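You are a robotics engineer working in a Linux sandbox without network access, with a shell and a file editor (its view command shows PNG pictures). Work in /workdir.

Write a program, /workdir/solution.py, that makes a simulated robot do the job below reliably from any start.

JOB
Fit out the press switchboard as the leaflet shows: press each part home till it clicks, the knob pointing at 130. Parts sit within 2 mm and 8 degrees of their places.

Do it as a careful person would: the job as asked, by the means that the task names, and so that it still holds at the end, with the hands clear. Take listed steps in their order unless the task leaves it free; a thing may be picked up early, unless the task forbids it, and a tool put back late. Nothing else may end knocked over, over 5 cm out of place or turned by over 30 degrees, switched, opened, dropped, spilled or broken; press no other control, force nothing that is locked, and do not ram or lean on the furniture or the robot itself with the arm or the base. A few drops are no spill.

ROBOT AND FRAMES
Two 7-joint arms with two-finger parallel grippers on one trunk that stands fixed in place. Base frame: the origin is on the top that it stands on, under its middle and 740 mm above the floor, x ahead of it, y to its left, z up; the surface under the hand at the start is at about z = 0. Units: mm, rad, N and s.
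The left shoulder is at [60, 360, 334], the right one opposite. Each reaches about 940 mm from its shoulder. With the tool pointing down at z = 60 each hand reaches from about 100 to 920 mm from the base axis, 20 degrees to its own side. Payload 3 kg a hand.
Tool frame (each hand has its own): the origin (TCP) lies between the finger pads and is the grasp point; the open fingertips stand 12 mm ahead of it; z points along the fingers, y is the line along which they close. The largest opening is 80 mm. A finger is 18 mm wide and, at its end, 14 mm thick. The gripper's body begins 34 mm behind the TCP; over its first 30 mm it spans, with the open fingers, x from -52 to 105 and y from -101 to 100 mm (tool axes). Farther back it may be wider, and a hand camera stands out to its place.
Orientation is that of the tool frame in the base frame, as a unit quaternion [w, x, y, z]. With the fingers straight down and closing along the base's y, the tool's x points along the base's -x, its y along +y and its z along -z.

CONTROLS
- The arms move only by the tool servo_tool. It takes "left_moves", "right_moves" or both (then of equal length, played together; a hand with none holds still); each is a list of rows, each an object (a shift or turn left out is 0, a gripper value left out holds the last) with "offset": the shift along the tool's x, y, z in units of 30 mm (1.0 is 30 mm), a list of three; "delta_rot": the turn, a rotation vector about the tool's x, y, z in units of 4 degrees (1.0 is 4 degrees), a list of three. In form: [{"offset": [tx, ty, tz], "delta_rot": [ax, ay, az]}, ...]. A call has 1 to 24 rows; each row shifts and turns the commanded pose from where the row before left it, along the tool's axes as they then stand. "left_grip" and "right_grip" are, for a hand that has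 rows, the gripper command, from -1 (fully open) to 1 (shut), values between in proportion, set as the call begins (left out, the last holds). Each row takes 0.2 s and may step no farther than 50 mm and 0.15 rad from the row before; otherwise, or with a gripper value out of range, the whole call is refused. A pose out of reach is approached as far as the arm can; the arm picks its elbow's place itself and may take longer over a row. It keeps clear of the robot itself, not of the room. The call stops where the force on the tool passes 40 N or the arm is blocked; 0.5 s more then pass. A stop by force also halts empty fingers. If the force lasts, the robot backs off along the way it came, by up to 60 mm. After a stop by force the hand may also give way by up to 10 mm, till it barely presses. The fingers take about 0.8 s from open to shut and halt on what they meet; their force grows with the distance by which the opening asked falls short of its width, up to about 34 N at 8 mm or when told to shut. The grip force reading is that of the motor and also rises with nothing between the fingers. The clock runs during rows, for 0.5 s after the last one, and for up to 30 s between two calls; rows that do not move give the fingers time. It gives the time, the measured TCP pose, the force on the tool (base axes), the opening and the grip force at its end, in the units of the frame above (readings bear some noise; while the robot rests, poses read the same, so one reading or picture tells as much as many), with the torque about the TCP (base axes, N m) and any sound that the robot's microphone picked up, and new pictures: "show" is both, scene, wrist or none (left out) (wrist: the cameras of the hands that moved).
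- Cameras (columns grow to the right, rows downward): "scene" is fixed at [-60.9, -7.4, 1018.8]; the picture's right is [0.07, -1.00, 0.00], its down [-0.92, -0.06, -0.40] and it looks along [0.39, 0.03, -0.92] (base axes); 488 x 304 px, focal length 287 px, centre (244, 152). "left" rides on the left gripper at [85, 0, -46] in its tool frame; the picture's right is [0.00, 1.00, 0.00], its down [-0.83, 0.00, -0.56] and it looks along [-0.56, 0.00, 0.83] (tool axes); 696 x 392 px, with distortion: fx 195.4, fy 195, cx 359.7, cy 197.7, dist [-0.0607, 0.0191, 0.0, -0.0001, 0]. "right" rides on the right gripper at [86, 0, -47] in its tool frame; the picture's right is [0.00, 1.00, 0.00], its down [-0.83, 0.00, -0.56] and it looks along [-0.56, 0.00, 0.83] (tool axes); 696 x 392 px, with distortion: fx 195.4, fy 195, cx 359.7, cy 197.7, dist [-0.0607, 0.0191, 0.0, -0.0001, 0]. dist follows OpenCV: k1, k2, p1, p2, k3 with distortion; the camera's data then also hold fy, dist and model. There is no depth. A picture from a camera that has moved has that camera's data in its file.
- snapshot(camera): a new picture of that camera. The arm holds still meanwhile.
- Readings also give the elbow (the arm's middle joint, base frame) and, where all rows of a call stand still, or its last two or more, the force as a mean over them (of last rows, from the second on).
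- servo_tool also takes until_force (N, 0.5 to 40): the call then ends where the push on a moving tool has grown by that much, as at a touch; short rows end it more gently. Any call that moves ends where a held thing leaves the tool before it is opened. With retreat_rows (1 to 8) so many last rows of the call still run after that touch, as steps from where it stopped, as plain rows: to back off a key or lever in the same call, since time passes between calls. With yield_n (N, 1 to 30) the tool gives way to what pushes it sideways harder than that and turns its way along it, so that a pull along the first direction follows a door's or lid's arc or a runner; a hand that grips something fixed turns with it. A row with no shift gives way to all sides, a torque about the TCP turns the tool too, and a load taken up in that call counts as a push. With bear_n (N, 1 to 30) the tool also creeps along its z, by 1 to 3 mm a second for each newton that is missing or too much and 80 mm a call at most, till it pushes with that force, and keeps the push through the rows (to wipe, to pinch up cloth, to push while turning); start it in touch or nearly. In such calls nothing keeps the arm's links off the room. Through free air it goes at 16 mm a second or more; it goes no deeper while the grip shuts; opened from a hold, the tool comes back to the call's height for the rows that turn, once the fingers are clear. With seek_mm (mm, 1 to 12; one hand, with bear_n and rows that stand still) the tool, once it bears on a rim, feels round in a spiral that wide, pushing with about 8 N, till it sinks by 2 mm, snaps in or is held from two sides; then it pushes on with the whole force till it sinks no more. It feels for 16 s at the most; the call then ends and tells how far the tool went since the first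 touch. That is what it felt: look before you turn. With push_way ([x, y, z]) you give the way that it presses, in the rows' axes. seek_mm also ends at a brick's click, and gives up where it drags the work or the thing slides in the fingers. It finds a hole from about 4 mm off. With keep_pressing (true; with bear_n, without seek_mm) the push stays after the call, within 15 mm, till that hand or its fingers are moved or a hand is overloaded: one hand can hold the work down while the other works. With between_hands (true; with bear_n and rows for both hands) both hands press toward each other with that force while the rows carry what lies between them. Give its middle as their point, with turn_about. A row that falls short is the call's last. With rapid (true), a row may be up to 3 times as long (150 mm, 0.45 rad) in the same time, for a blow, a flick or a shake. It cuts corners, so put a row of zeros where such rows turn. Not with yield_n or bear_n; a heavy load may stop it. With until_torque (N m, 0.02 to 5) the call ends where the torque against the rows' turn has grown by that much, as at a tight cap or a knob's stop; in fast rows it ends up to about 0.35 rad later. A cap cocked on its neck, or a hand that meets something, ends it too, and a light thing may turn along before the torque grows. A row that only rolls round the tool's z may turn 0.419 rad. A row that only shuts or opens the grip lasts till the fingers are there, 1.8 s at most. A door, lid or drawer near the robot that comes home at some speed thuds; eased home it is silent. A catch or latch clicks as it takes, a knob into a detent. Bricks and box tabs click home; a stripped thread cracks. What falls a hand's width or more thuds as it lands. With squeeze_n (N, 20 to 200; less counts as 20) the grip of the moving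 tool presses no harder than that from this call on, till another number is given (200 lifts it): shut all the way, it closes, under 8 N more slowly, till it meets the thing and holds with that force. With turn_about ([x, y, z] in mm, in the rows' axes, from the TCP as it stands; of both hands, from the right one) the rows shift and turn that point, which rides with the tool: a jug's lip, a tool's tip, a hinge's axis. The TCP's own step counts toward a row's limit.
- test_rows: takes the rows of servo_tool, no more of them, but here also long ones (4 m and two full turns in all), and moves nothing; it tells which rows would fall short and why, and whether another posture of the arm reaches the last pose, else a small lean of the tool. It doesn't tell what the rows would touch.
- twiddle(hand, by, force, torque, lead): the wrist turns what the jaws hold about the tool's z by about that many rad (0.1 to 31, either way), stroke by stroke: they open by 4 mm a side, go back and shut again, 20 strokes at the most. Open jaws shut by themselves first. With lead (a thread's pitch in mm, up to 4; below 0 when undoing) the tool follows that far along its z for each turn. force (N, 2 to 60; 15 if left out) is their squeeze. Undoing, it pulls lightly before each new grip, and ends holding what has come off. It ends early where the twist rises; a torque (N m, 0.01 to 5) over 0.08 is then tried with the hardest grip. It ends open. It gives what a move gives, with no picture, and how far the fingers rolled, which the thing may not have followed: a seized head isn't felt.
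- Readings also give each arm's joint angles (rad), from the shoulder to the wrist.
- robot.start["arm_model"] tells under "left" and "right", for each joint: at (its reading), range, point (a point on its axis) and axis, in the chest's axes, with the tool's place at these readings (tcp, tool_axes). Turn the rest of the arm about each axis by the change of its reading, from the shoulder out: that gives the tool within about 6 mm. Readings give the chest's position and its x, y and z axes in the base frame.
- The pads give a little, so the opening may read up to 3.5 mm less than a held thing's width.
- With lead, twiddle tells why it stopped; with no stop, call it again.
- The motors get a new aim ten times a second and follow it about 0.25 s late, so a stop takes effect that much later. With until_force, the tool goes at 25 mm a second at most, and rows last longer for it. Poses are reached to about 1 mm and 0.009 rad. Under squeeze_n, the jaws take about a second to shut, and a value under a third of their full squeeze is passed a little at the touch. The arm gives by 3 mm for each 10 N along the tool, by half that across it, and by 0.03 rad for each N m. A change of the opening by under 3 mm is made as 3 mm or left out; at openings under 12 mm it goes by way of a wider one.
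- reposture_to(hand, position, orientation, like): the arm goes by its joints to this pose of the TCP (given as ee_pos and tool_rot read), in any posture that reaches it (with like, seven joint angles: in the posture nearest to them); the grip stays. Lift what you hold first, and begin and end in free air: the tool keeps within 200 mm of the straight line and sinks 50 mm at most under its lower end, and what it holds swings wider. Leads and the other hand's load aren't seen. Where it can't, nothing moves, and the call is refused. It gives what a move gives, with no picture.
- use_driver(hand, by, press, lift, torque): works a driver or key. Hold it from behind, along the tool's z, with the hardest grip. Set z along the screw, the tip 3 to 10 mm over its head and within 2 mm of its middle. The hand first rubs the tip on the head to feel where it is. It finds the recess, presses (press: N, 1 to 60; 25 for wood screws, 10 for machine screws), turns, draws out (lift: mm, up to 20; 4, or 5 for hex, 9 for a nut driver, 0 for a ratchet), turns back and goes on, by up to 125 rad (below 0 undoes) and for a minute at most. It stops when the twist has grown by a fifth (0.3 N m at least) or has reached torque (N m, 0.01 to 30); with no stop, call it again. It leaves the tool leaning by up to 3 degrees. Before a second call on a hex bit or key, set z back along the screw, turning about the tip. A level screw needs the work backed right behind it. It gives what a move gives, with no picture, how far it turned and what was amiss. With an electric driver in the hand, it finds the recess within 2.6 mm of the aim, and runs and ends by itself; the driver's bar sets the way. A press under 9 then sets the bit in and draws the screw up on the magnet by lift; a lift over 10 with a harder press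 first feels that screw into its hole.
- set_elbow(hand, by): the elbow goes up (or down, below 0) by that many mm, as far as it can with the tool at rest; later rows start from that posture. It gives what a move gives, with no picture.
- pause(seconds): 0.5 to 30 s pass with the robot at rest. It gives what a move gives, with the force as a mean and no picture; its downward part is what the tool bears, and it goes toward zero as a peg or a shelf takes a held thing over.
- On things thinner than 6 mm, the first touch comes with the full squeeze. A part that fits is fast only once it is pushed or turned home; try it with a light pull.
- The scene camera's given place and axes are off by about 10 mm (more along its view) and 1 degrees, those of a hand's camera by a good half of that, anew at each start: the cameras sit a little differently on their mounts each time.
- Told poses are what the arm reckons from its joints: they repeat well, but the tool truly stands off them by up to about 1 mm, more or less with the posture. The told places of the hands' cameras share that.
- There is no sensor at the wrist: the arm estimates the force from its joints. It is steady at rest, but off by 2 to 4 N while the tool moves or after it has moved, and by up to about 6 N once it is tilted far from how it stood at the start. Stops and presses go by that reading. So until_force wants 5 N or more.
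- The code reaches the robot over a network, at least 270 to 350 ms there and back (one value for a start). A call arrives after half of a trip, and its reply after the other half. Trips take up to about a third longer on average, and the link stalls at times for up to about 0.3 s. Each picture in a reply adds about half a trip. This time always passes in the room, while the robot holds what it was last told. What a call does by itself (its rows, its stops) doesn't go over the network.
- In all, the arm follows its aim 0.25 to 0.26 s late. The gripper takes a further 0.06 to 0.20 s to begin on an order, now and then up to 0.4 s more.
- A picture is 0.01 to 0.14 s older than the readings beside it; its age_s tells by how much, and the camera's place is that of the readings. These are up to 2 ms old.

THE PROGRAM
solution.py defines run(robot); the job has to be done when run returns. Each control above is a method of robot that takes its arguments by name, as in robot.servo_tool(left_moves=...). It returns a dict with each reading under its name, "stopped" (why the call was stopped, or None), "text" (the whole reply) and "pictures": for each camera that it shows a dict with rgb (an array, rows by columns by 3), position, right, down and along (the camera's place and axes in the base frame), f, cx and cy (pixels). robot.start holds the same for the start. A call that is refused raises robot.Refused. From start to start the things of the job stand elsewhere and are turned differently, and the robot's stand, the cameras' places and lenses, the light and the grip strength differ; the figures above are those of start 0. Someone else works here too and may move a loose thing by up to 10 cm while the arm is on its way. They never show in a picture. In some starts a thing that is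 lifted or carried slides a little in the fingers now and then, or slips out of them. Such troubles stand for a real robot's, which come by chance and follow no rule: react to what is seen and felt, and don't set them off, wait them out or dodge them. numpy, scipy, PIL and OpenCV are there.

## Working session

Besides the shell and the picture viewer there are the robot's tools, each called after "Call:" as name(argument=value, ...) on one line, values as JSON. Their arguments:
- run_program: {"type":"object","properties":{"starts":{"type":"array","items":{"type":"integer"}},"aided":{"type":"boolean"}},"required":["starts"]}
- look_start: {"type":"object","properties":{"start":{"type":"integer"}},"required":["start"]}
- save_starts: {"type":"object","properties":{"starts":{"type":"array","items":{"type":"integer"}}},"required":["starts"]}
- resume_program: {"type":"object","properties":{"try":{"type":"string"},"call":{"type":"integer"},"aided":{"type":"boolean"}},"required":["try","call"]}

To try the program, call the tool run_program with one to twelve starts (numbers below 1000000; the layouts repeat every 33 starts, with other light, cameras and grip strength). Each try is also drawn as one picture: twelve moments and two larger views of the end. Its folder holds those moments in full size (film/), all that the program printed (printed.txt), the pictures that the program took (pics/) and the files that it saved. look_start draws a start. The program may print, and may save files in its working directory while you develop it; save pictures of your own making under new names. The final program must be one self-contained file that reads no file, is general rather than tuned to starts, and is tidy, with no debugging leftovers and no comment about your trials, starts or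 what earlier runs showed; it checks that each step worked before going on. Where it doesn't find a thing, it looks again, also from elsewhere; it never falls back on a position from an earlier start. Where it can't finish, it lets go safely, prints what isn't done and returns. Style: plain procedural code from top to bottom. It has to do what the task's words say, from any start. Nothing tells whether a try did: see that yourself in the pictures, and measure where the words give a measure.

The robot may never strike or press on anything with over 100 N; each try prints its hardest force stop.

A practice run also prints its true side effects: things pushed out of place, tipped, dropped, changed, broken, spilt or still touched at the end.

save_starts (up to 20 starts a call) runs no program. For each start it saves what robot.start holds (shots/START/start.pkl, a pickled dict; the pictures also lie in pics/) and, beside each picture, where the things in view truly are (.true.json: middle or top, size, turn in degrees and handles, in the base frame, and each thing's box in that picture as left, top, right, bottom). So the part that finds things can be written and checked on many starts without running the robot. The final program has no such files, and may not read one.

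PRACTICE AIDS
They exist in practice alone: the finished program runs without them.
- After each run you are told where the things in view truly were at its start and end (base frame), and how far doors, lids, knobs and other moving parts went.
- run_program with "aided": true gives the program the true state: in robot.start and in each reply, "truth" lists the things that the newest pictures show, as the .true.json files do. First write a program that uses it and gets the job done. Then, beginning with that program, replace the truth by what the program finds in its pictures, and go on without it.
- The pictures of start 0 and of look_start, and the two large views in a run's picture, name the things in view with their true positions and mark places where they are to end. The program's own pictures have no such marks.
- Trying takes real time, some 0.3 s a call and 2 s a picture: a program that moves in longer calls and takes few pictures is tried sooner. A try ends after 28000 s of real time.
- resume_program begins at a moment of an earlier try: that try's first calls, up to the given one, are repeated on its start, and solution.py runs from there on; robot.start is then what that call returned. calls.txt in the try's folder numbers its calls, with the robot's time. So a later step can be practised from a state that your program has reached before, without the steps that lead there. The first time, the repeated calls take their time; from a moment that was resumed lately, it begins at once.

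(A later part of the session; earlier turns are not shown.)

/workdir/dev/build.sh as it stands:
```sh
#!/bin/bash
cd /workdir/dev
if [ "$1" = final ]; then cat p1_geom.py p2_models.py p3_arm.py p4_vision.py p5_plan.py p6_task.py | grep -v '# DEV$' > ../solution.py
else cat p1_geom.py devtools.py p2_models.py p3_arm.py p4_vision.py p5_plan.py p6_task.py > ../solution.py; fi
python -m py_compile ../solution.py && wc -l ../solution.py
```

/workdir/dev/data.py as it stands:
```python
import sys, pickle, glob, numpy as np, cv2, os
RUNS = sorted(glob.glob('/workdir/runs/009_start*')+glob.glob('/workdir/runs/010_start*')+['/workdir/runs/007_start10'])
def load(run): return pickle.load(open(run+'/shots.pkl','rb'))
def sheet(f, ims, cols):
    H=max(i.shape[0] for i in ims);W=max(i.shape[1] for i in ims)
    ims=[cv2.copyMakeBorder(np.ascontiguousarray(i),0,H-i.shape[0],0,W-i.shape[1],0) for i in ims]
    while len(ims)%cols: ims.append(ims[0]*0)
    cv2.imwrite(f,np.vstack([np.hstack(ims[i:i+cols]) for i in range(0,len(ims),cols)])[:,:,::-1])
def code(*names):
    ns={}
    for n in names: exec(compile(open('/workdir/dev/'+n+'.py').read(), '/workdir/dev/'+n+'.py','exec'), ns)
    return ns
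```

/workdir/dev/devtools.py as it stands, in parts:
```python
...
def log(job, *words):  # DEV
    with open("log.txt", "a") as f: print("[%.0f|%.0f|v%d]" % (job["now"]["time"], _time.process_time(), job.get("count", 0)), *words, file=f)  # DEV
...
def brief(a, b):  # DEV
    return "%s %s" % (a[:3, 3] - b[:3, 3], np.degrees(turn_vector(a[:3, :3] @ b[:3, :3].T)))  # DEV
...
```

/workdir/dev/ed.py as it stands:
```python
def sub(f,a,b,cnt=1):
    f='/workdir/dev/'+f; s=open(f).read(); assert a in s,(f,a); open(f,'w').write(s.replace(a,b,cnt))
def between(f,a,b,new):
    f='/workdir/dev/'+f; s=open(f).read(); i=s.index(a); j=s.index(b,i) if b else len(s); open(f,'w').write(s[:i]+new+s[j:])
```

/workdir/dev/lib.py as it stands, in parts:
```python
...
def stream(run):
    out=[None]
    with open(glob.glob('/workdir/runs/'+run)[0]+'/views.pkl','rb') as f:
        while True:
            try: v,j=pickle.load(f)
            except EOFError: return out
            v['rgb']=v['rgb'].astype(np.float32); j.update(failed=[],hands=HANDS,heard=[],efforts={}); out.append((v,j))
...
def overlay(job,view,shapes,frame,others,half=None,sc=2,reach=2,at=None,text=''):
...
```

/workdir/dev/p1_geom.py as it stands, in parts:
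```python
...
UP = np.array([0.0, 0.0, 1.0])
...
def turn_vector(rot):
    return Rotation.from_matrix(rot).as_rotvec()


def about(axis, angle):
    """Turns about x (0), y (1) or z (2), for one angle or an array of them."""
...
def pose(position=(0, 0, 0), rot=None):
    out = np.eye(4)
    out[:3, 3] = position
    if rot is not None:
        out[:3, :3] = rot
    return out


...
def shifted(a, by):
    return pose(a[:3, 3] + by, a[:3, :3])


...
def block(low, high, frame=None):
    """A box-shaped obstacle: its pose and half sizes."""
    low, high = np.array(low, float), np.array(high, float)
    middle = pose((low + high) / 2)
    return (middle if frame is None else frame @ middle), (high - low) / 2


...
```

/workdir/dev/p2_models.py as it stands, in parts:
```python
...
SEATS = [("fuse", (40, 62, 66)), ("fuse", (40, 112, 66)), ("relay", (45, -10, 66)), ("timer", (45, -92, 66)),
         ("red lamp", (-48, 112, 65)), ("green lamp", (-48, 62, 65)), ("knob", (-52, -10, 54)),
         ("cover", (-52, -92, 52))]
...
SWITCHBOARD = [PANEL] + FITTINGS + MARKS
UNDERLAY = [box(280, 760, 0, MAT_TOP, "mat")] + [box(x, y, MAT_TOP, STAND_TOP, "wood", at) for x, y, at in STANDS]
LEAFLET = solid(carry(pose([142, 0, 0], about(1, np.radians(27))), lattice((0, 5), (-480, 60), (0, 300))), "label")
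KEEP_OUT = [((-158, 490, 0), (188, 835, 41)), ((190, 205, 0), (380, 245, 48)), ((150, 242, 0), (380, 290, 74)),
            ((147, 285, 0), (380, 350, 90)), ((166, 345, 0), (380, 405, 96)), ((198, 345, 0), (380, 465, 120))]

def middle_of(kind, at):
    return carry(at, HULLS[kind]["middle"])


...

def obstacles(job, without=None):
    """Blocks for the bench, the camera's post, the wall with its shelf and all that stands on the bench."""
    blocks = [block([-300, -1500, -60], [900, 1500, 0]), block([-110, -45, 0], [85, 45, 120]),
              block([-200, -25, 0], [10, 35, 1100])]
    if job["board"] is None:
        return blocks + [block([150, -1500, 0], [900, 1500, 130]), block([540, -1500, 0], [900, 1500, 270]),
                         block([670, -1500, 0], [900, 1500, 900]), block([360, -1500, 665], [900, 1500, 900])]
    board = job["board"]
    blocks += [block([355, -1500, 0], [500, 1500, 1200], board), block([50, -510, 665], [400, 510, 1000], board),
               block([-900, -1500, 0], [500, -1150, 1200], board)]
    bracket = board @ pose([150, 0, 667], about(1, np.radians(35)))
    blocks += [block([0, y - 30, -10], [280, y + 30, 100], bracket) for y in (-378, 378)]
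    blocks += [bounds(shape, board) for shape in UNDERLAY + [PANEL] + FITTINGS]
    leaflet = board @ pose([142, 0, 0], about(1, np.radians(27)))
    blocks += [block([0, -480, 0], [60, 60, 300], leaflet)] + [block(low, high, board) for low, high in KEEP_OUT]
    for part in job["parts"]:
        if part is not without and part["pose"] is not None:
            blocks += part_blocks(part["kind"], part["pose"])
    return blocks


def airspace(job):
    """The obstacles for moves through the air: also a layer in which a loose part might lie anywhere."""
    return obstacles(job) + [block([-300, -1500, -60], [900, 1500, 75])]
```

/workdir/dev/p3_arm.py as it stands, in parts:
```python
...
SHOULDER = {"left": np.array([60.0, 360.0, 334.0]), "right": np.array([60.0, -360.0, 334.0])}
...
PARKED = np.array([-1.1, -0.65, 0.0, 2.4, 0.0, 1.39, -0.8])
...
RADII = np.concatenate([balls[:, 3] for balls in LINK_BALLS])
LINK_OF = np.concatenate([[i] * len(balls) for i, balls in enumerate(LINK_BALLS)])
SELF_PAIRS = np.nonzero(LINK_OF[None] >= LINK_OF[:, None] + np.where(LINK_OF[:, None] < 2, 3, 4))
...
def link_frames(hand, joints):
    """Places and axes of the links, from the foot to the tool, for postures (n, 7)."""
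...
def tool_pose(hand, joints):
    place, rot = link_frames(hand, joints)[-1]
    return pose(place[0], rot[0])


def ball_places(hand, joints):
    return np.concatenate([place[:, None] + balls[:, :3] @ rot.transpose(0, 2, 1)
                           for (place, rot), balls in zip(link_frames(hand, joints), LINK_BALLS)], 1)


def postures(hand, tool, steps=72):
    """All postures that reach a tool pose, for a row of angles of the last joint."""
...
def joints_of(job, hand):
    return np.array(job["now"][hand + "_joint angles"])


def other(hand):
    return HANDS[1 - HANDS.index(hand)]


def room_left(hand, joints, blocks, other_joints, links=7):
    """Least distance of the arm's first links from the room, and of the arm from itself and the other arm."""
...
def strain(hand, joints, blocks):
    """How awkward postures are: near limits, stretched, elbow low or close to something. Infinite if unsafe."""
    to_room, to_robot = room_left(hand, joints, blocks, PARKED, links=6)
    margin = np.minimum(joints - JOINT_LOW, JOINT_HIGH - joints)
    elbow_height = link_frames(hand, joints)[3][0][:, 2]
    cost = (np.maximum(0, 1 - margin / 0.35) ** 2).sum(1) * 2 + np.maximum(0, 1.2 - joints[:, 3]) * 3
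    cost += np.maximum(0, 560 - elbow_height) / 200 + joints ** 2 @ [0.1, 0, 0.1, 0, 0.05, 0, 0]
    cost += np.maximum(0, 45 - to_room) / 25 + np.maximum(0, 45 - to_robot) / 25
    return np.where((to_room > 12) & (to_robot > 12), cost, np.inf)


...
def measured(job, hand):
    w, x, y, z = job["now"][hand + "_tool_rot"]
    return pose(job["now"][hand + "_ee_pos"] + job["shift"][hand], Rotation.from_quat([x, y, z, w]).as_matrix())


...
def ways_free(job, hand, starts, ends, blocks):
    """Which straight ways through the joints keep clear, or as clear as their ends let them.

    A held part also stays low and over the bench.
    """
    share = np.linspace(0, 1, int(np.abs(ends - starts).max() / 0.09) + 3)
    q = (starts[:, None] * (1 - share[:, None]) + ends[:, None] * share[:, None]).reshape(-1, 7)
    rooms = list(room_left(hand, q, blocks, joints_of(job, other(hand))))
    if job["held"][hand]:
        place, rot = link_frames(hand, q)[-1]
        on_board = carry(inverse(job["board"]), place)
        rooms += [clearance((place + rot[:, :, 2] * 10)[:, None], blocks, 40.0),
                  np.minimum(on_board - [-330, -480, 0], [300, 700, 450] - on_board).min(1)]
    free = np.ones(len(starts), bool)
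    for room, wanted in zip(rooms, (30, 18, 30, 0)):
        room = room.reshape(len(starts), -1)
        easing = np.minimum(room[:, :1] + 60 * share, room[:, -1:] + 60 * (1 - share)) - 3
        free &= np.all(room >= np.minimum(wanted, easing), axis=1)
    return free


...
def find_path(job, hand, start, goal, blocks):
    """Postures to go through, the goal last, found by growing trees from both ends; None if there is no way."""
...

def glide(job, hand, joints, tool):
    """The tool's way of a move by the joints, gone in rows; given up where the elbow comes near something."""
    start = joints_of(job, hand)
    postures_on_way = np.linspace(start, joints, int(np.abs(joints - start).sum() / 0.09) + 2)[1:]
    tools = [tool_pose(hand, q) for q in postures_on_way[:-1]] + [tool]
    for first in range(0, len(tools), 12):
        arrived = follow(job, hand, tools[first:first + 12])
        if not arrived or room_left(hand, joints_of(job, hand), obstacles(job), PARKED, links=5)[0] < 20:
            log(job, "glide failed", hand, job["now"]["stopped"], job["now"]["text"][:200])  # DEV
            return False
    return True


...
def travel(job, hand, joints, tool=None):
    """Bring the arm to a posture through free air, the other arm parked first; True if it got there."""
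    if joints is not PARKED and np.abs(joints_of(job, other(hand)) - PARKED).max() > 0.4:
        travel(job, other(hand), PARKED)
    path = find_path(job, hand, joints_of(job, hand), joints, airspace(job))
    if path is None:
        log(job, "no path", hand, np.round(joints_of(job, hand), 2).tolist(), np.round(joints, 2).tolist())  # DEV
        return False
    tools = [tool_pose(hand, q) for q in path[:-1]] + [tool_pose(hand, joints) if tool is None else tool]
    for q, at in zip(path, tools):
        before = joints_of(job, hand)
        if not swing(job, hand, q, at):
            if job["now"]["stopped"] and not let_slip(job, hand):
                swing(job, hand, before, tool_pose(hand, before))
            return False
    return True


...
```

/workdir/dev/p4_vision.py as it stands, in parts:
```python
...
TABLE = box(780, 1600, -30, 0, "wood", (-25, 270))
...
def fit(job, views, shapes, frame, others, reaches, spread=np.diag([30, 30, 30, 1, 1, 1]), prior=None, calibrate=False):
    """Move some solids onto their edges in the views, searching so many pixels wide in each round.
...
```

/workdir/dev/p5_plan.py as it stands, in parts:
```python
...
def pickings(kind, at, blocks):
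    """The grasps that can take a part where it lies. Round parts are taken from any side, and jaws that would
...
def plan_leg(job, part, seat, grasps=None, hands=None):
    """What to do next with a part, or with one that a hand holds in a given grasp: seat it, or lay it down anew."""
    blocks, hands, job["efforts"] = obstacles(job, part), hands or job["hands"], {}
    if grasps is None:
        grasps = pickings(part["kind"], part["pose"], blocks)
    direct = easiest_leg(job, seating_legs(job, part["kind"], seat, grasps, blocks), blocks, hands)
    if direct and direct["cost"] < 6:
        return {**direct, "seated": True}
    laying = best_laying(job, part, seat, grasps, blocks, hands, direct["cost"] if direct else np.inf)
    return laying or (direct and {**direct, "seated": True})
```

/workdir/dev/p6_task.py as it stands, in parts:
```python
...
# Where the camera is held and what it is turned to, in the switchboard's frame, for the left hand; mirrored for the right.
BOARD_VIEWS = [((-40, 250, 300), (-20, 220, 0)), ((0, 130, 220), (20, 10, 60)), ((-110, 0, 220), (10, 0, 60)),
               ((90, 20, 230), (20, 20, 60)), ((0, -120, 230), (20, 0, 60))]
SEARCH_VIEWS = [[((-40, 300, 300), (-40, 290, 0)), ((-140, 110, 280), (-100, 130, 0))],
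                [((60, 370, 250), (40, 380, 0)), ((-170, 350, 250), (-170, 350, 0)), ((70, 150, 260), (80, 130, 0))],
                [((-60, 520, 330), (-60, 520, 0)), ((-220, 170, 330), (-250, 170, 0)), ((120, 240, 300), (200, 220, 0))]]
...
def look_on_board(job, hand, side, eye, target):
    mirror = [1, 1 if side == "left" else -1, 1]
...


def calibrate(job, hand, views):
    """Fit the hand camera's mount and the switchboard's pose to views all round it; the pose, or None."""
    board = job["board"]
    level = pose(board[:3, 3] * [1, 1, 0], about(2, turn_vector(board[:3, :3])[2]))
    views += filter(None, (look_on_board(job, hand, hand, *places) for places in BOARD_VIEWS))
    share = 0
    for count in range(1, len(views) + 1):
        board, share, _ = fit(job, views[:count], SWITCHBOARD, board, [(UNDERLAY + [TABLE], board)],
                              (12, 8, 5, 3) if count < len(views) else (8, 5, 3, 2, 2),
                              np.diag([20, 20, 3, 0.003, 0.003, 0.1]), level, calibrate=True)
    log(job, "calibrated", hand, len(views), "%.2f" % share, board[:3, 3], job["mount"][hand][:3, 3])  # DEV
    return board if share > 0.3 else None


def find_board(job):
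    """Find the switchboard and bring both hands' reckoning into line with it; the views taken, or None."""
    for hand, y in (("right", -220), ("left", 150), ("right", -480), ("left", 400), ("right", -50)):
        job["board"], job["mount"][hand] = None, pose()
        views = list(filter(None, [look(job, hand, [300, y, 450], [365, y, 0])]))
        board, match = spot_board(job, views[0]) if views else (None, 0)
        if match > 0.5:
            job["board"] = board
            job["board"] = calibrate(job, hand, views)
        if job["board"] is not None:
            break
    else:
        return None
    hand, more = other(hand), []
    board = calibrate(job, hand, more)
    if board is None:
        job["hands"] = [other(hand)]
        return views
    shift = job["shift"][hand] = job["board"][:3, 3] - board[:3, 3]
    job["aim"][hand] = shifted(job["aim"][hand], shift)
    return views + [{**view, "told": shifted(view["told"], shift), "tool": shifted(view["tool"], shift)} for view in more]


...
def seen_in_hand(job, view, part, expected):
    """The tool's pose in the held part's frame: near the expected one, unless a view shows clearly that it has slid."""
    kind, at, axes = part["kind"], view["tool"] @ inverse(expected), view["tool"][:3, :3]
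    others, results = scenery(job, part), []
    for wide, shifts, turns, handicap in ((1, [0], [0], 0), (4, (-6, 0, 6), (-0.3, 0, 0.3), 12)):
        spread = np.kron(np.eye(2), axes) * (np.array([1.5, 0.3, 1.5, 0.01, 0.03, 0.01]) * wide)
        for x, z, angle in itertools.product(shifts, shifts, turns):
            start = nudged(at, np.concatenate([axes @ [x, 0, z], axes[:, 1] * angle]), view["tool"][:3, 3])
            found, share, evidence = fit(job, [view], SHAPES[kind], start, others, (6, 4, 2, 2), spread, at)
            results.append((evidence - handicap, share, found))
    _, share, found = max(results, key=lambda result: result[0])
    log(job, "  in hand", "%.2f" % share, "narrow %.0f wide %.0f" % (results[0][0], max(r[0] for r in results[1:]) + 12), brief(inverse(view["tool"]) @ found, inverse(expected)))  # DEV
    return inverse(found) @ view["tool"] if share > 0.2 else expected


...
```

```bash
cd /workdir && export OMP_NUM_THREADS=1 OPENBLAS_NUM_THREADS=1 && grep -h calibrated runs/01[13]*/log.txt; cat > tmp/o.py <<'EOF'
import sys; sys.path.insert(0,'/workdir/dev')
from lib import *
S=stream('013_start3')
j=S[14][1]; ims=[]
for k in range(6,12):
    v=S[k][0]; print(v['hand'],v['told'][:3,3])
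    ims.append(overlay(j,v,SWITCHBOARD,j['board'],[(UNDERLAY+[TABLE],j['board'])],sc=1))
sheet('tmp/a.png',ims,2); print(j['shift'],j['mount']['left'],turn_vector(j['mount']['left'][:3,:3])*57.3)
EOF
python tmp/o.py
```

```text
[27|2|v6] calibrated right 6 0.51 [365.  -21.1   0.2] [ 0.3  7.3 -4. ]
[50|3|v11] calibrated left 5 0.52 [364.3 -19.5   0.4] [ 0.1 -1.3 -0.8]
[26|2|v6] calibrated right 6 0.54 [ 365.9 -470.2    1.2] [-4.   9.6  3.2]
[48|2|v9] calibrated left 3 0.55 [ 364.1 -470.5   -0.2] [ 1.   5.4 -4.1]
[28|2|v6] calibrated right 6 0.52 [365.5 -19.3   0.7] [-3.3 -0.9 11.7]
[50|3|v11] calibrated left 5 0.55 [365.7 -19.9  -0.2] [ 4.3 -3.8 -2.8]
[27|2|v6] calibrated right 6 0.52 [364.9 -21.    0.3] [ 0.4  7.3 -4.1]
[47|3|v11] calibrated left 5 0.52 [364.3 -19.5   0.2] [-0.1 -1.3 -0.7]
[26|2|v6] calibrated right 6 0.54 [ 365.9 -470.4    1.3] [-4.   9.7  3. ]
[46|2|v9] calibrated left 3 0.54 [ 363.7 -470.6   -0.6] [ 1.6  5.4 -3.6]
[27|2|v6] calibrated right 6 0.49 [363.5  79.4   1.2] [ -2.4  -3.8 -11. ]
[53|3|v11] calibrated left 5 0.49 [366.6  82.8  -4.5] [-3.  -4.3 23.8]
right [363.  199.4 231.2]
left [321.8 330.1 302.7]
left [362.4 210.9 222.9]
left [253.2  80.5 222. ]
left [455.  100.8 232.1]
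left [364.2 -40.6 232.1]
{'left': array([-3.04, -3.34,  5.76]), 'right': array([0., 0., 0.])} [[ 1.   -0.    0.01 -3.04]
 [ 0.    1.    0.   -4.25]
 [-0.01  0.    1.   23.79]
 [ 0.    0.    0.    1.  ]] [0.   0.85 0.28]
```

View /workdir/tmp/a.png

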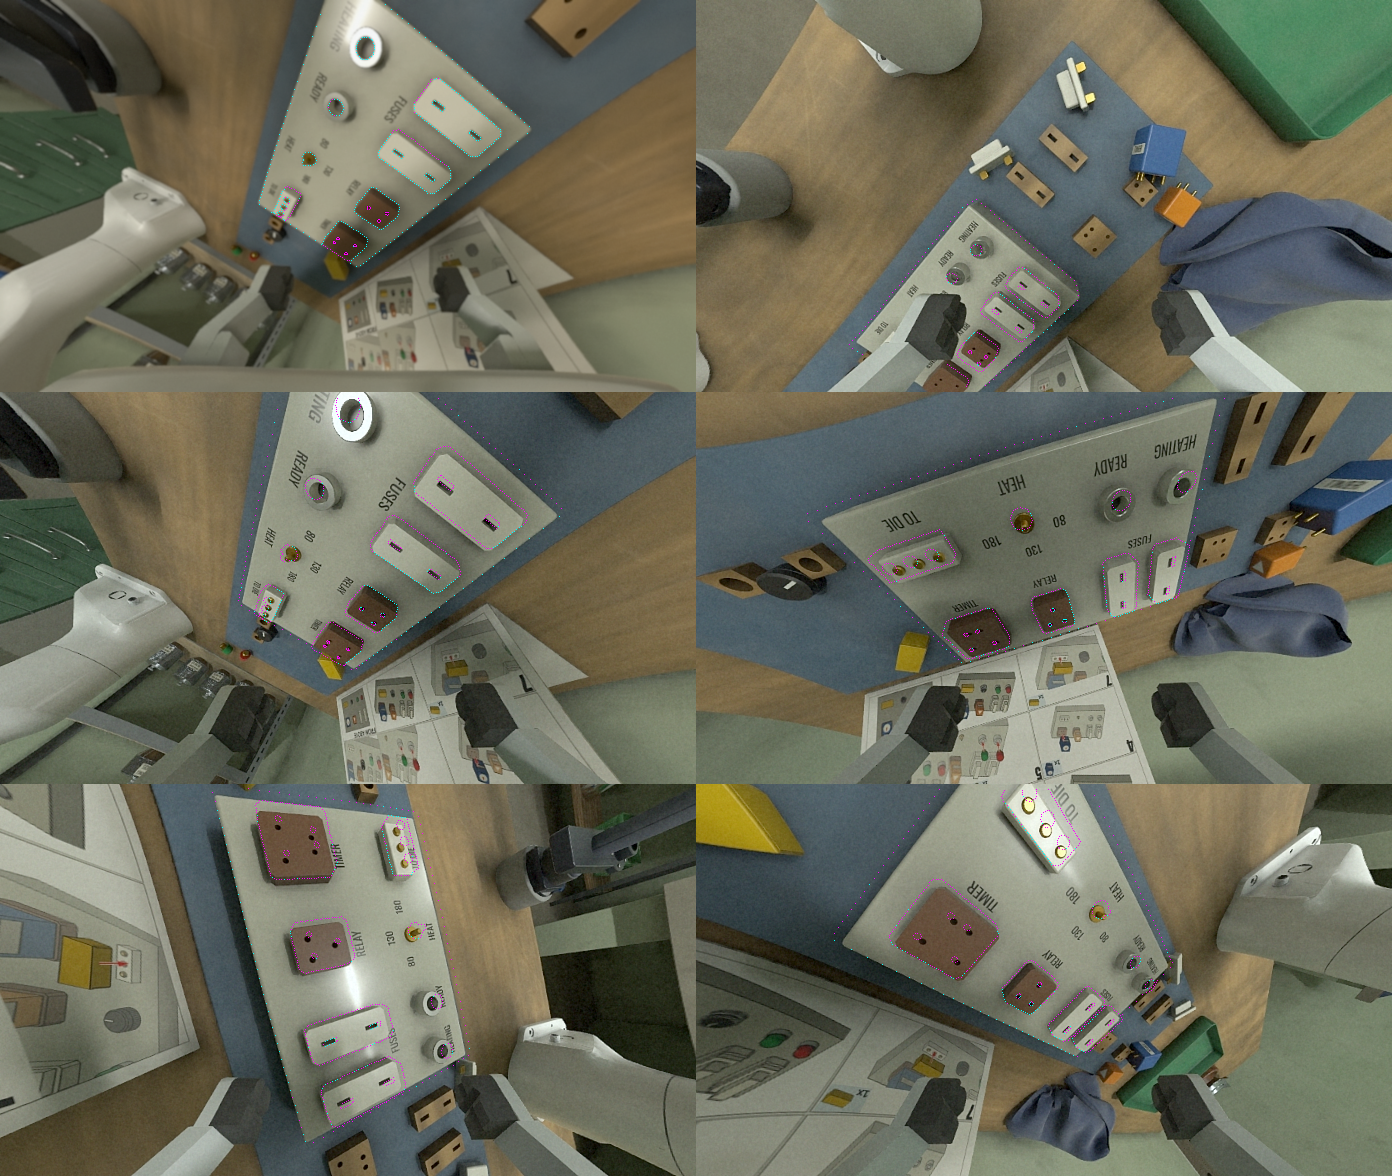

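```bash
cd /workdir && export OMP_NUM_THREADS=1 OPENBLAS_NUM_THREADS=1 && cat > tmp/o.py <<'EOF'
import sys; sys.path.insert(0,'/workdir/dev')
from lib import *
import copy
S=stream('013_start3')
j=S[14][1]; 
for mount in (j['mount']['left'].copy(), pose()):
  j['mount']['left']=mount
  for k in list(range(7,12)):
    v=S[k][0]
    b0=shifted(j['board'],-j['shift']['left']*(mount[2,3]>1))
    b,sh,ev=fit(j,[v],SWITCHBOARD,b0,[(UNDERLAY+[TABLE],j['board'])],(20,16,12,8,5,3,2,2))
    print(k,'%.2f %.0f'%(sh,ev),b[:3,3],np.degrees(turn_vector(b[:3,:3])),'along',v['told'][:3,2],v['focal'])
EOF
python tmp/o.py
```

```text
7 0.56 286 [366.4   79.54  -5.66] [ 0.02 -0.2   0.13] along [ 0.1  -0.14 -0.99] [195.4 195. ]
8 0.62 741 [366.04  76.75  -3.8 ] [-0.02  0.07  0.06] along [ 0.13 -0.63 -0.77] [195.4 195. ]
9 0.61 665 [369.18  79.94  -4.18] [-0.02 -0.09  0.16] along [ 0.64 -0.01 -0.77] [195.4 195. ]
10 0.49 514 [364.34  81.25  -5.43] [ 0.09 -0.03  0.17] along [-0.37  0.05 -0.93] [195.4 195. ]
11 0.58 641 [366.8   83.64  -4.49] [-0.07 -0.01  0.18] along [ 0.13  0.6  -0.79] [195.4 195. ]
7 0.54 267 [366.43  78.59  20.48] [-0.62  0.64  0.27] along [ 0.1  -0.14 -0.99] [195.4 195. ]
8 0.62 735 [364.7   88.75  17.19] [-0.52  0.75 -0.22] along [ 0.13 -0.63 -0.77] [195.4 195. ]
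9 0.61 704 [357.    78.55  16.82] [-0.82  0.14 -0.14] along [ 0.64 -0.01 -0.77] [195.4 195. ]
10 0.53 568 [374.74  84.26  16.34] [-0.01 -0.92  0.46] along [-0.37  0.05 -0.93] [195.4 195. ]
11 0.58 642 [367.32  70.96  16.25] [-0.7  -0.6  -0.02] along [ 0.13  0.6  -0.79] [195.4 195. ]
```

```bash
cd /workdir && export OMP_NUM_THREADS=1 OPENBLAS_NUM_THREADS=1 && cat > tmp/r3.py <<'EOF'
import sys; sys.path.insert(0,'/workdir/dev')
from lib import *
seen=set()
for f in sorted(glob.glob('/workdir/runs/%s_*/log.txt'%sys.argv[1])):
    for l in open(f):
        m=re.search(r'(refused|no path) (\w+) (\[.*?\]) (\[.*?\])',l)
        if not m or m[4] in seen: continue
        seen.add(m[4]); hand=m[2]; q0,q=np.array(eval(m[3])),np.array(eval(m[4]))
        out=[]
        for qq in (q[None],np.linspace(q0,q,15)):
            a=ball_places(hand,qq); b=ball_places(other(hand),PARKED)[0]
            d=(np.linalg.norm(a[:,:,None]-b[None,None],axis=3)-RADII[:,None]-RADII[None]).min(0)
            i,j=np.unravel_index(d.argmin(),d.shape)
            s=(np.linalg.norm(a[:,SELF_PAIRS[0]]-a[:,SELF_PAIRS[1]],axis=2)-RADII[SELF_PAIRS[0]]-RADII[SELF_PAIRS[1]]).min(0); k=s.argmin()
            out.append('other %.0f (%d/%d) self %.0f (%d/%d)'%(d.min(),LINK_OF[i],j,s[k],LINK_OF[SELF_PAIRS[0][k]],LINK_OF[SELF_PAIRS[1][k]]))
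        print(f.split('/')[-2][4:],m[1],hand[0],q.round(1),tool_pose(hand,q)[:3,3].round(),' | '.join(out))
EOF
python tmp/r3.py 013 | cut -c1-190
```

```text
start1 refused l [ 1.   1.   0.4  1.2 -0.   0.6  0.2] [ 316. -422.  133.] other 85 (4/5) self 340 (0/3) | other 85 (4/5) self 340 (0/3)
start1 refused l [ 0.9  1.2  0.8  0.8 -0.6  1.2  1.6] [ 274. -419.  142.] other 64 (4/5) self 333 (0/3) | other 64 (4/5) self 333 (0/3)
start1 refused l [ 0.8  1.4  1.1  0.8 -0.9  1.2 -3.5] [ 286. -424.  140.] other 54 (6/5) self 327 (0/3) | other 54 (6/5) self 327 (0/3)
start1 refused l [ 0.7  1.1  0.8  1.3 -0.6  0.7 -1.3] [ 250. -408.  136.] other 67 (5/5) self 336 (0/3) | other 67 (6/5) self 336 (0/3)
start1 refused l [1.  0.9 0.4 1.3 0.2 0.8 1.1] [ 287. -392.  135.] other 72 (6/5) self 344 (0/3) | other 72 (6/5) self 343 (0/3)
start17 refused l [ 1.2  0.8 -0.1  1.4  0.3  0.9  1.8] [ 312. -335.  149.] other 86 (4/5) self 350 (0/3) | other 83 (6/5) self 350 (0/3)
start17 refused l [ 0.9  1.   0.5  1.3 -0.2  0.5  0.3] [ 305. -411.  129.] other 88 (4/5) self 339 (0/3) | other 78 (6/5) self 339 (0/3)
start17 refused l [ 1.   1.4  0.8  0.6 -0.4  1.4 -2. ] [ 257. -403.  136.] other 83 (4/5) self 321 (0/3) | other 83 (4/5) self 321 (0/3)
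start17 refused l [ 0.9  1.1  0.7  1.  -0.4  1.1  1.6] [ 271. -408.  146.] other 61 (6/3) self 340 (0/3) | other 60 (6/5) self 340 (0/3)
start17 refused l [ 0.8  1.   0.7  1.4 -0.4  0.6 -1.4] [ 244. -395.  137.] other 60 (5/5) self 339 (0/3) | other 60 (5/5) self 339 (0/3)
start17 refused l [1.  0.9 0.2 1.4 0.3 0.8 1.1] [ 285. -376.  132.] other 70 (6/5) self 345 (0/3) | other 70 (6/5) self 345 (0/3)
start17 refused l [ 0.1 -0.3  0.3  2.7  1.8 -0.4 -1.1] [470. 381. 299.] other 395 (2/10) self 95 (1/4) | other 364 (4/9) self 37 (0/6)
start17 refused l [ 0.8  0.  -0.1  2.7 -0.5 -0.5 -0.6] [397. -40. 254.] other 296 (6/5) self 192 (1/4) | other 296 (6/5) self 103 (1/4)
start17 refused r [-0.  -0.3 -0.   2.5 -1.4 -0.  -1.7] [ 584. -286.  422.] other 413 (2/11) self 175 (1/4) | other 368 (2/11) self 52 (0/6)
start17 refused r [-0.6  0.1  0.2  2.8  0.   0.4 -3.3] [ 378. -462.   62.] other 474 (1/8) self 144 (1/4) | other 345 (2/11) self 138 (1/4)
start17 refused r [-1.7 -0.2  1.4  2.5 -1.3 -0.1 -1.9] [ 577. -456.  248.] other 400 (2/11) self 111 (1/4) | other 392 (2/11) self 111 (1/4)
start17 refused r [ 1.   0.1 -0.5  2.8 -2.8 -0.4 -0.1] [ 195. -248.  103.] other 366 (2/11) self 58 (0/6) | other 344 (2/11) self 58 (0/6)
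start17 refused r [ 0.1 -0.3  0.   2.6 -1.9  0.4 -0. ] [ 560. -295.  311.] other 412 (2/11) self 155 (1/4) | other 392 (2/11) self 33 (1/5)
start17 refused r [ 0.6 -0.1 -0.   2.4  0.8  0.3  1. ] [539. -68. 312.] other 350 (4/11) self 276 (1/4) | other 350 (4/11) self 121 (1/5)
start2 no path r [-2.   0.7  0.9  2.8 -2.5 -0.4  0.5] [ 313. -414.  126.] other 494 (1/8) self 54 (1/6) | other 493 (1/8) self 54 (1/6)
start2 no path r [ 1.5  0.6 -0.8  2.7  2.5 -0.5 -0.4] [ 315. -403.  126.] other 220 (2/11) self 69 (0/6) | other 220 (2/11) self 69 (0/6)
start2 refused r [-0.2 -0.6  0.2  2.7 -2.4 -0.3 -0.7] [ 422. -256.  342.] other 383 (2/11) self 120 (1/5) | other 379 (2/11) self 120 (1/5)
start3 refused l [ 1.   0.8  0.4  1.4  0.1  1.  -2.2] [ 235. -327.  138.] other 71 (6/5) self 348 (0/3) | other 71 (6/5) self 348 (0/3)
start3 refused l [1.2 0.9 0.  1.2 0.4 1.2 1.8] [ 270. -351.  135.] other 76 (6/5) self 344 (2/6) | other 76 (6/5) self 343 (2/6)
start3 refused l [ 0.3 -0.1 -0.4  2.5  1.4  0.   1.2] [551. 503. 252.] other 437 (2/10) self 138 (1/4) | other 420 (2/10) self 56 (1/5)
start3 refused r [ 1.  -0.2 -0.2  2.5 -2.4 -0.2 -2.7] [321.  -0. 275.] other 262 (6/4) self 190 (1/4) | other 246 (6/4) self 126 (1/4)
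start3 refused r [ 1.1  0.3 -0.1  2.8 -2.6 -0.4 -3.2] [  74. -185.   68.] other 300 (2/11) self 37 (0/6) | other 248 (6/4) self 37 (0/6)
```

```bash
cd /workdir/dev && python - <<'EOF'
from ed import *
f='p6_task.py'
between(f,'BOARD_VIEWS =','SEARCH_VIEWS','''BOARD_VIEWS = [((-40, 250, 300), (-20, 220, 0)), ((0, 130, 220), (20, 10, 60)), ((-110, 0, 220), (10, 0, 60)),
               ((90, 20, 230), (20, 20, 60)), ((0, -120, 230), (20, 0, 60)), ((120, 120, 220), (20, 30, 60)),
               ((-110, 150, 240), (0, 40, 60)), ((20, 100, 300), (0, 70, 60))]
''')
between(f,'def calibrate','def find_board','''def calibrate(job, hand, views):
    """Fit the hand camera's mount and the switchboard's pose to views all round it; the pose, or None."""
    level = pose(job["board"][:3, 3] * [1, 1, 0], about(2, turn_vector(job["board"][:3, :3])[2]))
    ground, good, places = [(UNDERLAY + [TABLE], level)], [], []
    for view in itertools.chain(list(views), (look_on_board(job, hand, hand, *ends) for ends in BOARD_VIEWS)):
        if view:
            views += [view] * all(view is not known for known in views)
            fits = [fit(job, [view], SWITCHBOARD, shifted(level, way * view["told"][:3, 2]), ground, (20, 14, 10, 7, 5, 3, 2))
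                    for way in (-12, 0, 12)]
            board, share, _ = max(fits, key=lambda result: result[2])
            good, places = (good + [view], places + [board[:3, 3]]) if share > 0.35 else (good, places)
            if len(good) == 6:
                break
    while len(good) > 2:
        system = np.vstack([np.hstack([np.eye(3), -view["told"][:3, :3]]) for view in good])
        ties = np.diag([0, 0, 0.3, 0.05, 0.05, 0.03])
        both = np.linalg.solve(system.T @ system + ties ** 2, system.T @ np.concatenate(places))
        misses = np.linalg.norm((system @ both).reshape(-1, 3) - places, axis=1)
        if misses.max() < 4:
            job["mount"][hand] = pose(both[3:])
            board, share, _ = fit(job, good, SWITCHBOARD, pose(both[:3], level[:3, :3]), ground, (7, 5, 3, 2, 2),
                                  np.diag([20, 20, 2, 0.003, 0.003, 0.1]), level, calibrate=True)
            log(job, "calibrated", hand, len(good), "%.2f" % share, misses, board[:3, 3], job["mount"][hand][:3, 3])  # DEV
            return board if share > 0.3 else None
        del good[misses.argmax()], places[misses.argmax()]
    return None


''')
sub(f,'if share > 0.2 else expected','if share > 0.27 else expected')
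f='p3_arm.py'
sub(f,'''    cost += np.maximum(0, 45 - to_room) / 25''','''    across = -np.sign(SHOULDER[hand][1]) * frames[4][0][:, 1]
    cost += np.maximum(0, across - 120) / 70 + np.maximum(0, 45 - to_room) / 25''')
sub(f,'''    elbow_height = link_frames(hand, joints)[3][0][:, 2]
''','''    frames = link_frames(hand, joints)
''')
sub(f,'560 - elbow_height)','560 - frames[3][0][:, 2])')
sub(f,'(30, 18, 30, 0)','(30, 18, 15, 0)')
sub(f,'def glide(','''def level_path(job, hand, start, goal, blocks):
    """Postures, the goal last, that carry the tool low and in short steps along a straight line; None if there are none."""
    ends = link_frames(hand, np.array([start, goal]))[-1][0]
    count = int(max(np.linalg.norm(ends[1] - ends[0]) / 110, np.abs(goal - start).max() / 0.55)) + 2
    for lift in (15, 35, 60, 90, 130):
        path = [start]
        for blend, place in zip(np.linspace(start, goal, count + 1)[1:-1], np.linspace(*ends, count + 1)[1:-1]):
            options = postures(hand, pose([*place[:2], ends[:, 2].max() + lift], tool_pose(hand, blend)[:3, :3]))
            to_room, to_robot = room_left(hand, options, blocks, PARKED) if len(options) else (0, 0)
            options = options[(to_room > 25) & (to_robot > 15) & (np.abs(options - path[-1]).max(1) < 1.2)]
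            if not len(options):
                break
            path.append(options[np.linalg.norm(options - (blend + path[-1]) / 2, axis=1).argmin()])
        else:
            path = np.array(path + [goal])
            if np.abs(path[-1] - path[-2]).max() < 1.4 and ways_free(job, hand, path[:-1], path[1:], blocks).all():
                return list(path[1:])
    return None


def glide(''')
sub(f,'''    path = find_path(job, hand, joints_of(job, hand), joints, airspace(job))
''','''    way = job, hand, joints_of(job, hand), joints, airspace(job)
    path = job["held"][hand] and level_path(*way) or find_path(*way)
    if job["held"][hand]: log(job, "  carry", level_path(*way) is not None, path and [tool_pose(hand, q)[:3, 3].round().tolist() for q in path])  # DEV
''')
sub(f,'job["now"]["text"][:200])','brief(measured(job, hand), tools[min(first + 11, len(tools) - 1)]))')
f='p2_models.py'
between(f,'KEEP_OUT =','\n\ndef middle_of','''TRAY = (-158, 490, 0), (188, 835, 41)
SHORTS = [((190, 205, 0), (380, 245, 48)), ((150, 242, 0), (380, 290, 74)), ((147, 285, 0), (380, 350, 90)),
          ((166, 345, 0), (380, 405, 96)), ((198, 345, 0), (380, 465, 120))]
''')
sub(f,'def obstacles(job, without=None):','def obstacles(job, without=None, give=0):')
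sub(f,'''all that stands on the bench."""''','''all that stands on the bench.

    The shorts, being soft, may be taken to give way by some mm.
    """''')
sub(f,'''leaflet)] + [block(low, high, board) for low, high in KEEP_OUT]''','''leaflet), block(*TRAY, board)]
    blocks += [block(np.add(low, [give, 0, 0]), high - give * UP, board) for low, high in SHORTS]''')
sub(f,'(-52, -10, 54)','(-52, -10, 55)')
f='p5_plan.py'
sub(f,'''    if grasps is None:
        grasps = pickings(part["kind"], part["pose"], blocks)
''','''    for give in (0, 20, 45):
        if grasps is None or not len(grasps):
            grasps = pickings(part["kind"], part["pose"], obstacles(job, part, give))
''')
EOF
cd .. && dev/build.sh
```

```text
1653 ../solution.py
```

Call:
run_program(starts=[0,1,3,4,5,6,7,8], aided=true)

```text
start 0: the program ran to its end; ended at 886 s after 462 calls; force stops 0; side effects: none; picture: runs/014_start0/film.png
truly, at the start (base frame, mm): fuse carrier middle [212.0, 181.0, 20.0], turned 131.0 degrees; fuse carrier middle [242.0, 266.0, 24.0], turned -20.0 degrees; heater relay middle [451.0, 354.0, 27.0], turned 76.0 degrees; press timer middle [425.0, 190.0, 49.0], turned -90.0 degrees; red pilot lamp middle [191.0, -266.0, 15.0], turned -10.0 degrees; green pilot lamp middle [312.0, -387.0, 23.0], turned -62.0 degrees; heat knob middle [244.0, -317.0, 22.0], turned -95.0 degrees; terminal cover middle [334.0, -232.0, 23.0], turned 59.0 degrees; switchboard leaflet middle [620.0, -235.0, 133.0], turned -91.0 degrees; blue work shorts middle [626.0, 319.0, 33.0], its own corners (two of the hem, then the upper outer ends) [[574.0, 328.0, 1.0], [579.0, 211.0, 1.0], [687.0, 197.0, 3.0], [714.0, 346.0, 3.0]], the middle of its top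 edge [642.0, 241.0, 1.0], 18% lying open; press switchboard middle [365.0, -20.0, 41.0], turned -90.0 degrees
truly, at the end (base frame, mm): fuse carrier middle [404.0, -321.0, 31.0], turned -90.0 degrees; fuse carrier middle [405.0, 42.0, 74.0], turned 90.0 degrees; heater relay middle [451.0, 354.0, 27.0], turned 76.0 degrees; press timer middle [425.0, 190.0, 49.0], turned -90.0 degrees; red pilot lamp middle [191.0, -266.0, 15.0], turned -10.0 degrees; green pilot lamp middle [312.0, -387.0, 23.0], turned -62.0 degrees; heat knob middle [244.0, -317.0, 22.0], turned -95.0 degrees; terminal cover middle [334.0, -232.0, 23.0], turned 59.0 degrees
Not done: fuse, relay, timer, red lamp, green lamp, knob, cover

start 1: the program ran to its end; ended at 1084 s after 500 calls; force stops 0; side effects: none; picture: runs/014_start1/film.png
truly, at the start (base frame, mm): fuse carrier middle [386.0, 181.0, 24.0], turned -158.0 degrees; fuse carrier middle [346.0, 313.0, 24.0], turned 126.0 degrees; heater relay middle [253.0, 322.0, 27.0], turned -142.0 degrees; press timer middle [198.0, 191.0, 28.0], turned 180.0 degrees; red pilot lamp middle [312.0, -353.0, 23.0], turned 0.0 degrees; green pilot lamp middle [271.0, -267.0, 23.0], turned 153.0 degrees; heat knob middle [271.0, -431.0, 10.0], turned 129.0 degrees; terminal cover middle [362.0, -207.0, 23.0], turned -24.0 degrees; switchboard leaflet middle [623.0, -196.0, 133.0], turned -88.0 degrees; press switchboard middle [365.0, -20.0, 41.0], turned -90.0 degrees; electrical parts board middle [365.0, -20.0, 13.0], turned -90.0 degrees; blue work shorts middle [626.0, 319.0, 33.0], its own corners (two of the hem, then the upper outer ends) [[574.0, 328.0, 1.0], [579.0, 211.0, 1.0], [687.0, 197.0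, 3.0], [714.0, 346.0, 3.0]], the middle of its top edge [642.0, 241.0, 1.0], 18% lying open
truly, at the end (base frame, mm): fuse carrier middle [405.0, 92.0, 74.0], turned 90.0 degrees; fuse carrier middle [405.0, 42.0, 74.0], turned 90.0 degrees; heater relay middle [410.0, -30.0, 82.0], turned -90.0 degrees; press timer middle [411.0, -112.0, 89.0], turned -90.0 degrees; red pilot lamp middle [317.0, 92.0, 70.0], turned -122.0 degrees; green pilot lamp middle [317.0, 42.0, 70.0], turned -166.0 degrees; heat knob middle [313.0, -30.0, 65.0], turned -87.0 degrees; terminal cover middle [313.0, -112.0, 63.0], turned -89.0 degrees
All parts have clicked home.

start 3: the program ran to its end; ended at 736 s after 368 calls; force stops 0; side effects: none; picture: runs/014_start3/film.png
truly, at the start (base frame, mm): fuse carrier middle [270.0, 416.0, 24.0], turned -119.0 degrees; fuse carrier middle [249.0, 276.0, 24.0], turned 162.0 degrees; heater relay middle [475.0, 403.0, 27.0], turned 100.0 degrees; press timer middle [402.0, 420.0, 34.0], turned 92.0 degrees; red pilot lamp middle [285.0, -288.0, 23.0], turned -28.0 degrees; green pilot lamp middle [230.0, -342.0, 11.0], turned -117.0 degrees; heat knob middle [311.0, -151.0, 22.0], turned 16.0 degrees; terminal cover middle [444.0, -133.0, 23.0], turned 136.0 degrees; switchboard leaflet middle [621.0, -82.0, 133.0], turned -90.0 degrees; blue work shorts middle [626.0, 420.0, 33.0], its own corners (two of the hem, then the upper outer ends) [[573.0, 428.0, 1.0], [578.0, 311.0, 1.0], [687.0, 297.0, 3.0], [714.0, 446.0, 3.0]], the middle of its top edge [642.0, 342.0, 1.0], 18% lying open; press switchboard middle [365.0, 80.0, 41.0], turned -90.0 degrees; electrical parts board middle [365.0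, 80.0, 13.0], turned -90.0 degrees
truly, at the end (base frame, mm): fuse carrier middle [405.0, 142.0, 74.0], turned 90.0 degrees; fuse carrier middle [405.0, 192.0, 74.0], turned 90.0 degrees; heater relay middle [410.0, 70.0, 82.0], turned -90.0 degrees; press timer middle [410.0, -12.0, 89.0], turned -90.0 degrees; red pilot lamp middle [327.0, -182.0, 23.0], turned -80.0 degrees; green pilot lamp middle [230.0, -342.0, 11.0], turned -117.0 degrees; heat knob middle [311.0, -151.0, 22.0], turned 16.0 degrees; terminal cover middle [444.0, -133.0, 23.0], turned 136.0 degrees
Not done: red lamp, green lamp, knob, cover

start 4: the program ran to its end; ended at 927 s after 462 calls; force stops 0; side effects: none; picture: runs/014_start4/film.png
truly, at the start (base frame, mm): fuse carrier middle [289.0, 312.0, 24.0], turned -162.0 degrees; fuse carrier middle [193.0, 283.0, 19.0], turned 141.0 degrees; heater relay middle [390.0, 327.0, 27.0], turned 17.0 degrees; press timer middle [374.0, 187.0, 34.0], turned 174.0 degrees; red pilot lamp middle [282.0, -396.0, 23.0], turned 150.0 degrees; green pilot lamp middle [244.0, -345.0, 23.0], turned 37.0 degrees; heat knob middle [261.0, -295.0, 22.0], turned 111.0 degrees; terminal cover middle [408.0, -288.0, 23.0], turned 19.0 degrees; switchboard leaflet middle [624.0, -244.0, 133.0], turned -90.0 degrees; blue work shorts middle [626.0, 319.0, 33.0], its own corners (two of the hem, then the upper outer ends) [[574.0, 328.0, 1.0], [579.0, 211.0, 1.0], [687.0, 197.0, 3.0], [714.0, 346.0, 3.0]], the middle of its top edge [642.0, 241.0, 1.0], 18% lying open; press switchboard middle [365.0, -20.0, 41.0], turned -90.0 degrees; electrical parts board middle [365.0, -20.0, 13.0], turned -90.0 degrees
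truly, at the end (base frame, mm): fuse carrier middle [289.0, 312.0, 24.0], turned -162.0 degrees; fuse carrier middle [85.0, 179.0, 19.0], turned 151.0 degrees; heater relay middle [390.0, 327.0, 27.0], turned 17.0 degrees; press timer middle [374.0, 187.0, 34.0], turned 174.0 degrees; red pilot lamp middle [282.0, -396.0, 23.0], turned 150.0 degrees; green pilot lamp middle [244.0, -345.0, 23.0], turned 37.0 degrees; heat knob middle [261.0, -295.0, 22.0], turned 111.0 degrees; terminal cover middle [408.0, -288.0, 23.0], turned 19.0 degrees
Not done: fuse, fuse, relay, timer, red lamp, green lamp, knob, cover

start 5: the program ran to its end; ended at 1076 s after 521 calls; force stops 0; side effects: none; picture: runs/014_start5/film.png
truly, at the start (base frame, mm): fuse carrier middle [186.0, -100.0, 24.0], turned -79.0 degrees; fuse carrier middle [385.0, -33.0, 22.0], turned 56.0 degrees; heater relay middle [296.0, -246.0, 28.0], turned -48.0 degrees; press timer middle [193.0, -194.0, 34.0], turned 163.0 degrees; red pilot lamp middle [200.0, -625.0, 23.0], turned -57.0 degrees; green pilot lamp middle [255.0, -728.0, 23.0], turned -23.0 degrees; heat knob middle [163.0, -772.0, 17.0], turned -157.0 degrees; terminal cover middle [325.0, -680.0, 23.0], turned 148.0 degrees; blue work shorts middle [576.0, -81.0, 33.0], its own corners (two of the hem, then the upper outer ends) [[524.0, -72.0, 1.0], [529.0, -189.0, 1.0], [637.0, -203.0, 3.0], [664.0, -54.0, 3.0]], the middle of its top edge [592.0, -159.0, 1.0], 18% lying open
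truly, at the end (base frame, mm): fuse carrier middle [355.0, -358.0, 74.0], turned 90.0 degrees; fuse carrier middle [355.0, -308.0, 74.0], turned 90.0 degrees; heater relay middle [360.0, -430.0, 82.0], turned -90.0 degrees; press timer middle [360.0, -513.0, 89.0], turned -90.0 degrees; red pilot lamp middle [267.0, -308.0, 70.0], turned 74.0 degrees; green pilot lamp middle [267.0, -358.0, 70.0], turned 92.0 degrees; heat knob middle [263.0, -430.0, 65.0], turned -88.0 degrees; terminal cover middle [263.0, -512.0, 63.0], turned -91.0 degrees; wooden stacking cup middle [260.0, 590.0, 17.0], turned -90.0 degrees
All parts have clicked home.

start 6: the program ran to its end; ended at 1142 s after 574 calls; force stops 0; side effects: none; picture: runs/014_start6/film.png
truly, at the start (base frame, mm): fuse carrier middle [206.0, 244.0, 12.0], turned 0.0 degrees; fuse carrier middle [260.0, 384.0, 24.0], turned -63.0 degrees; heater relay middle [411.0, 477.0, 22.0], turned 90.0 degrees; press timer middle [372.0, 298.0, 34.0], turned 99.0 degrees; red pilot lamp middle [272.0, -92.0, 23.0], turned 129.0 degrees; green pilot lamp middle [239.0, -213.0, 23.0], turned 71.0 degrees; heat knob middle [242.0, -320.0, 16.0], turned 176.0 degrees; terminal cover middle [404.0, -111.0, 23.0], turned -122.0 degrees; switchboard leaflet middle [623.0, -151.0, 133.0], turned -90.0 degrees; blue work shorts middle [626.0, 420.0, 33.0], its own corners (two of the hem, then the upper outer ends) [[573.0, 428.0, 1.0], [578.0, 311.0, 1.0], [687.0, 297.0, 3.0], [714.0, 446.0, 3.0]], the middle of its top edge [642.0, 342.0, 1.0], 18% lying open; press switchboard middle [365.0, 80.0, 41.0], turned -90.0 degrees; electrical parts board middle [365.0, 80.0, 13.0], turned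 -90.0 degrees
truly, at the end (base frame, mm): fuse carrier middle [405.0, -259.0, 24.0], turned -59.0 degrees; fuse carrier middle [405.0, 142.0, 74.0], turned -90.0 degrees; heater relay middle [411.0, 477.0, 22.0], turned 90.0 degrees; press timer middle [372.0, 298.0, 34.0], turned 51.0 degrees; red pilot lamp middle [272.0, -92.0, 23.0], turned 129.0 degrees; green pilot lamp middle [239.0, -213.0, 23.0], turned 71.0 degrees; heat knob middle [242.0, -320.0, 16.0], turned 176.0 degrees; terminal cover middle [404.0, -111.0, 23.0], turned -122.0 degrees
Not done: fuse, relay, timer, red lamp, green lamp, knob, cover

start 7: the program ran to its end; ended at 886 s after 478 calls; force stops 1, the hardest at 40 N; side effects: none; picture: runs/014_start7/film.png
truly, at the start (base frame, mm): fuse carrier middle [327.0, 4.0, 24.0], turned -62.0 degrees; fuse carrier middle [361.0, -156.0, 24.0], turned 9.0 degrees; heater relay middle [248.0, -178.0, 27.0], turned 168.0 degrees; press timer middle [425.0, -160.0, 49.0], turned -90.0 degrees; red pilot lamp middle [237.0, -611.0, 23.0], turned 139.0 degrees; green pilot lamp middle [262.0, -811.0, 11.0], turned 40.0 degrees; heat knob middle [288.0, -659.0, 22.0], turned -32.0 degrees; terminal cover middle [463.0, -594.0, 23.0], turned -174.0 degrees; switchboard leaflet middle [617.0, -587.0, 133.0], turned -91.0 degrees; press switchboard middle [365.0, -370.0, 41.0], turned -90.0 degrees; blue work shorts middle [626.0, -30.0, 33.0], its own corners (two of the hem, then the upper outer ends) [[574.0, -22.0, 1.0], [579.0, -139.0, 1.0], [687.0, -153.0, 3.0], [714.0, -4.0, 3.0]], the middle of its top edge [642.0, -108.0, 1.0], 18% lying open; electrical parts board middle [365.0, -370.0, 13.0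], turned -90.0 degrees
truly, at the end (base frame, mm): fuse carrier middle [405.0, -308.0, 74.0], turned 90.0 degrees; fuse carrier middle [145.0, 90.0, 12.0], turned 180.0 degrees; heater relay middle [248.0, -178.0, 27.0], turned 179.0 degrees; press timer middle [424.0, -159.0, 49.0], turned -90.0 degrees; red pilot lamp middle [237.0, -611.0, 23.0], turned 139.0 degrees; green pilot lamp middle [262.0, -811.0, 11.0], turned 40.0 degrees; heat knob middle [288.0, -659.0, 22.0], turned -32.0 degrees; terminal cover middle [463.0, -594.0, 23.0], turned -174.0 degrees; wooden stacking cup middle [310.0, 640.0, 17.0], turned -90.0 degrees
Not done: fuse, relay, timer, red lamp, green lamp, knob, cover

start 8: the program ran to its end; ended at 1263 s after 630 calls; force stops 0; side effects: none; picture: runs/014_start8/film.png
truly, at the start (base frame, mm): fuse carrier middle [401.0, -12.0, 24.0], turned -109.0 degrees; fuse carrier middle [230.0, -133.0, 26.0], turned 92.0 degrees; heater relay middle [337.0, -41.0, 28.0], turned 167.0 degrees; press timer middle [425.0, -152.0, 34.0], turned 15.0 degrees; red pilot lamp middle [232.0, -607.0, 23.0], turned -73.0 degrees; green pilot lamp middle [186.0, -798.0, 11.0], turned 98.0 degrees; heat knob middle [204.0, -694.0, 22.0], turned 116.0 degrees; terminal cover middle [316.0, -626.0, 23.0], turned 22.0 degrees; blue work shorts middle [576.0, -31.0, 33.0], its own corners (two of the hem, then the upper outer ends) [[524.0, -22.0, 1.0], [529.0, -139.0, 1.0], [637.0, -153.0, 3.0], [664.0, -4.0, 3.0]], the middle of its top edge [592.0, -109.0, 1.0], 18% lying open
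truly, at the end (base frame, mm): fuse carrier middle [355.0, -258.0, 74.0], turned 90.0 degrees; fuse carrier middle [355.0, -308.0, 74.0], turned -90.0 degrees; heater relay middle [360.0, -380.0, 82.0], turned -90.0 degrees; press timer middle [360.0, -462.0, 89.0], turned -90.0 degrees; red pilot lamp middle [267.0, -258.0, 70.0], turned 80.0 degrees; green pilot lamp middle [267.0, -308.0, 70.0], turned -37.0 degrees; heat knob middle [263.0, -380.0, 65.0], turned -98.0 degrees; terminal cover middle [263.0, -462.0, 63.0], turned -90.0 degrees; wooden stacking cup middle [260.0, 640.0, 17.0], turned -90.0 degrees
All parts have clicked home.
```

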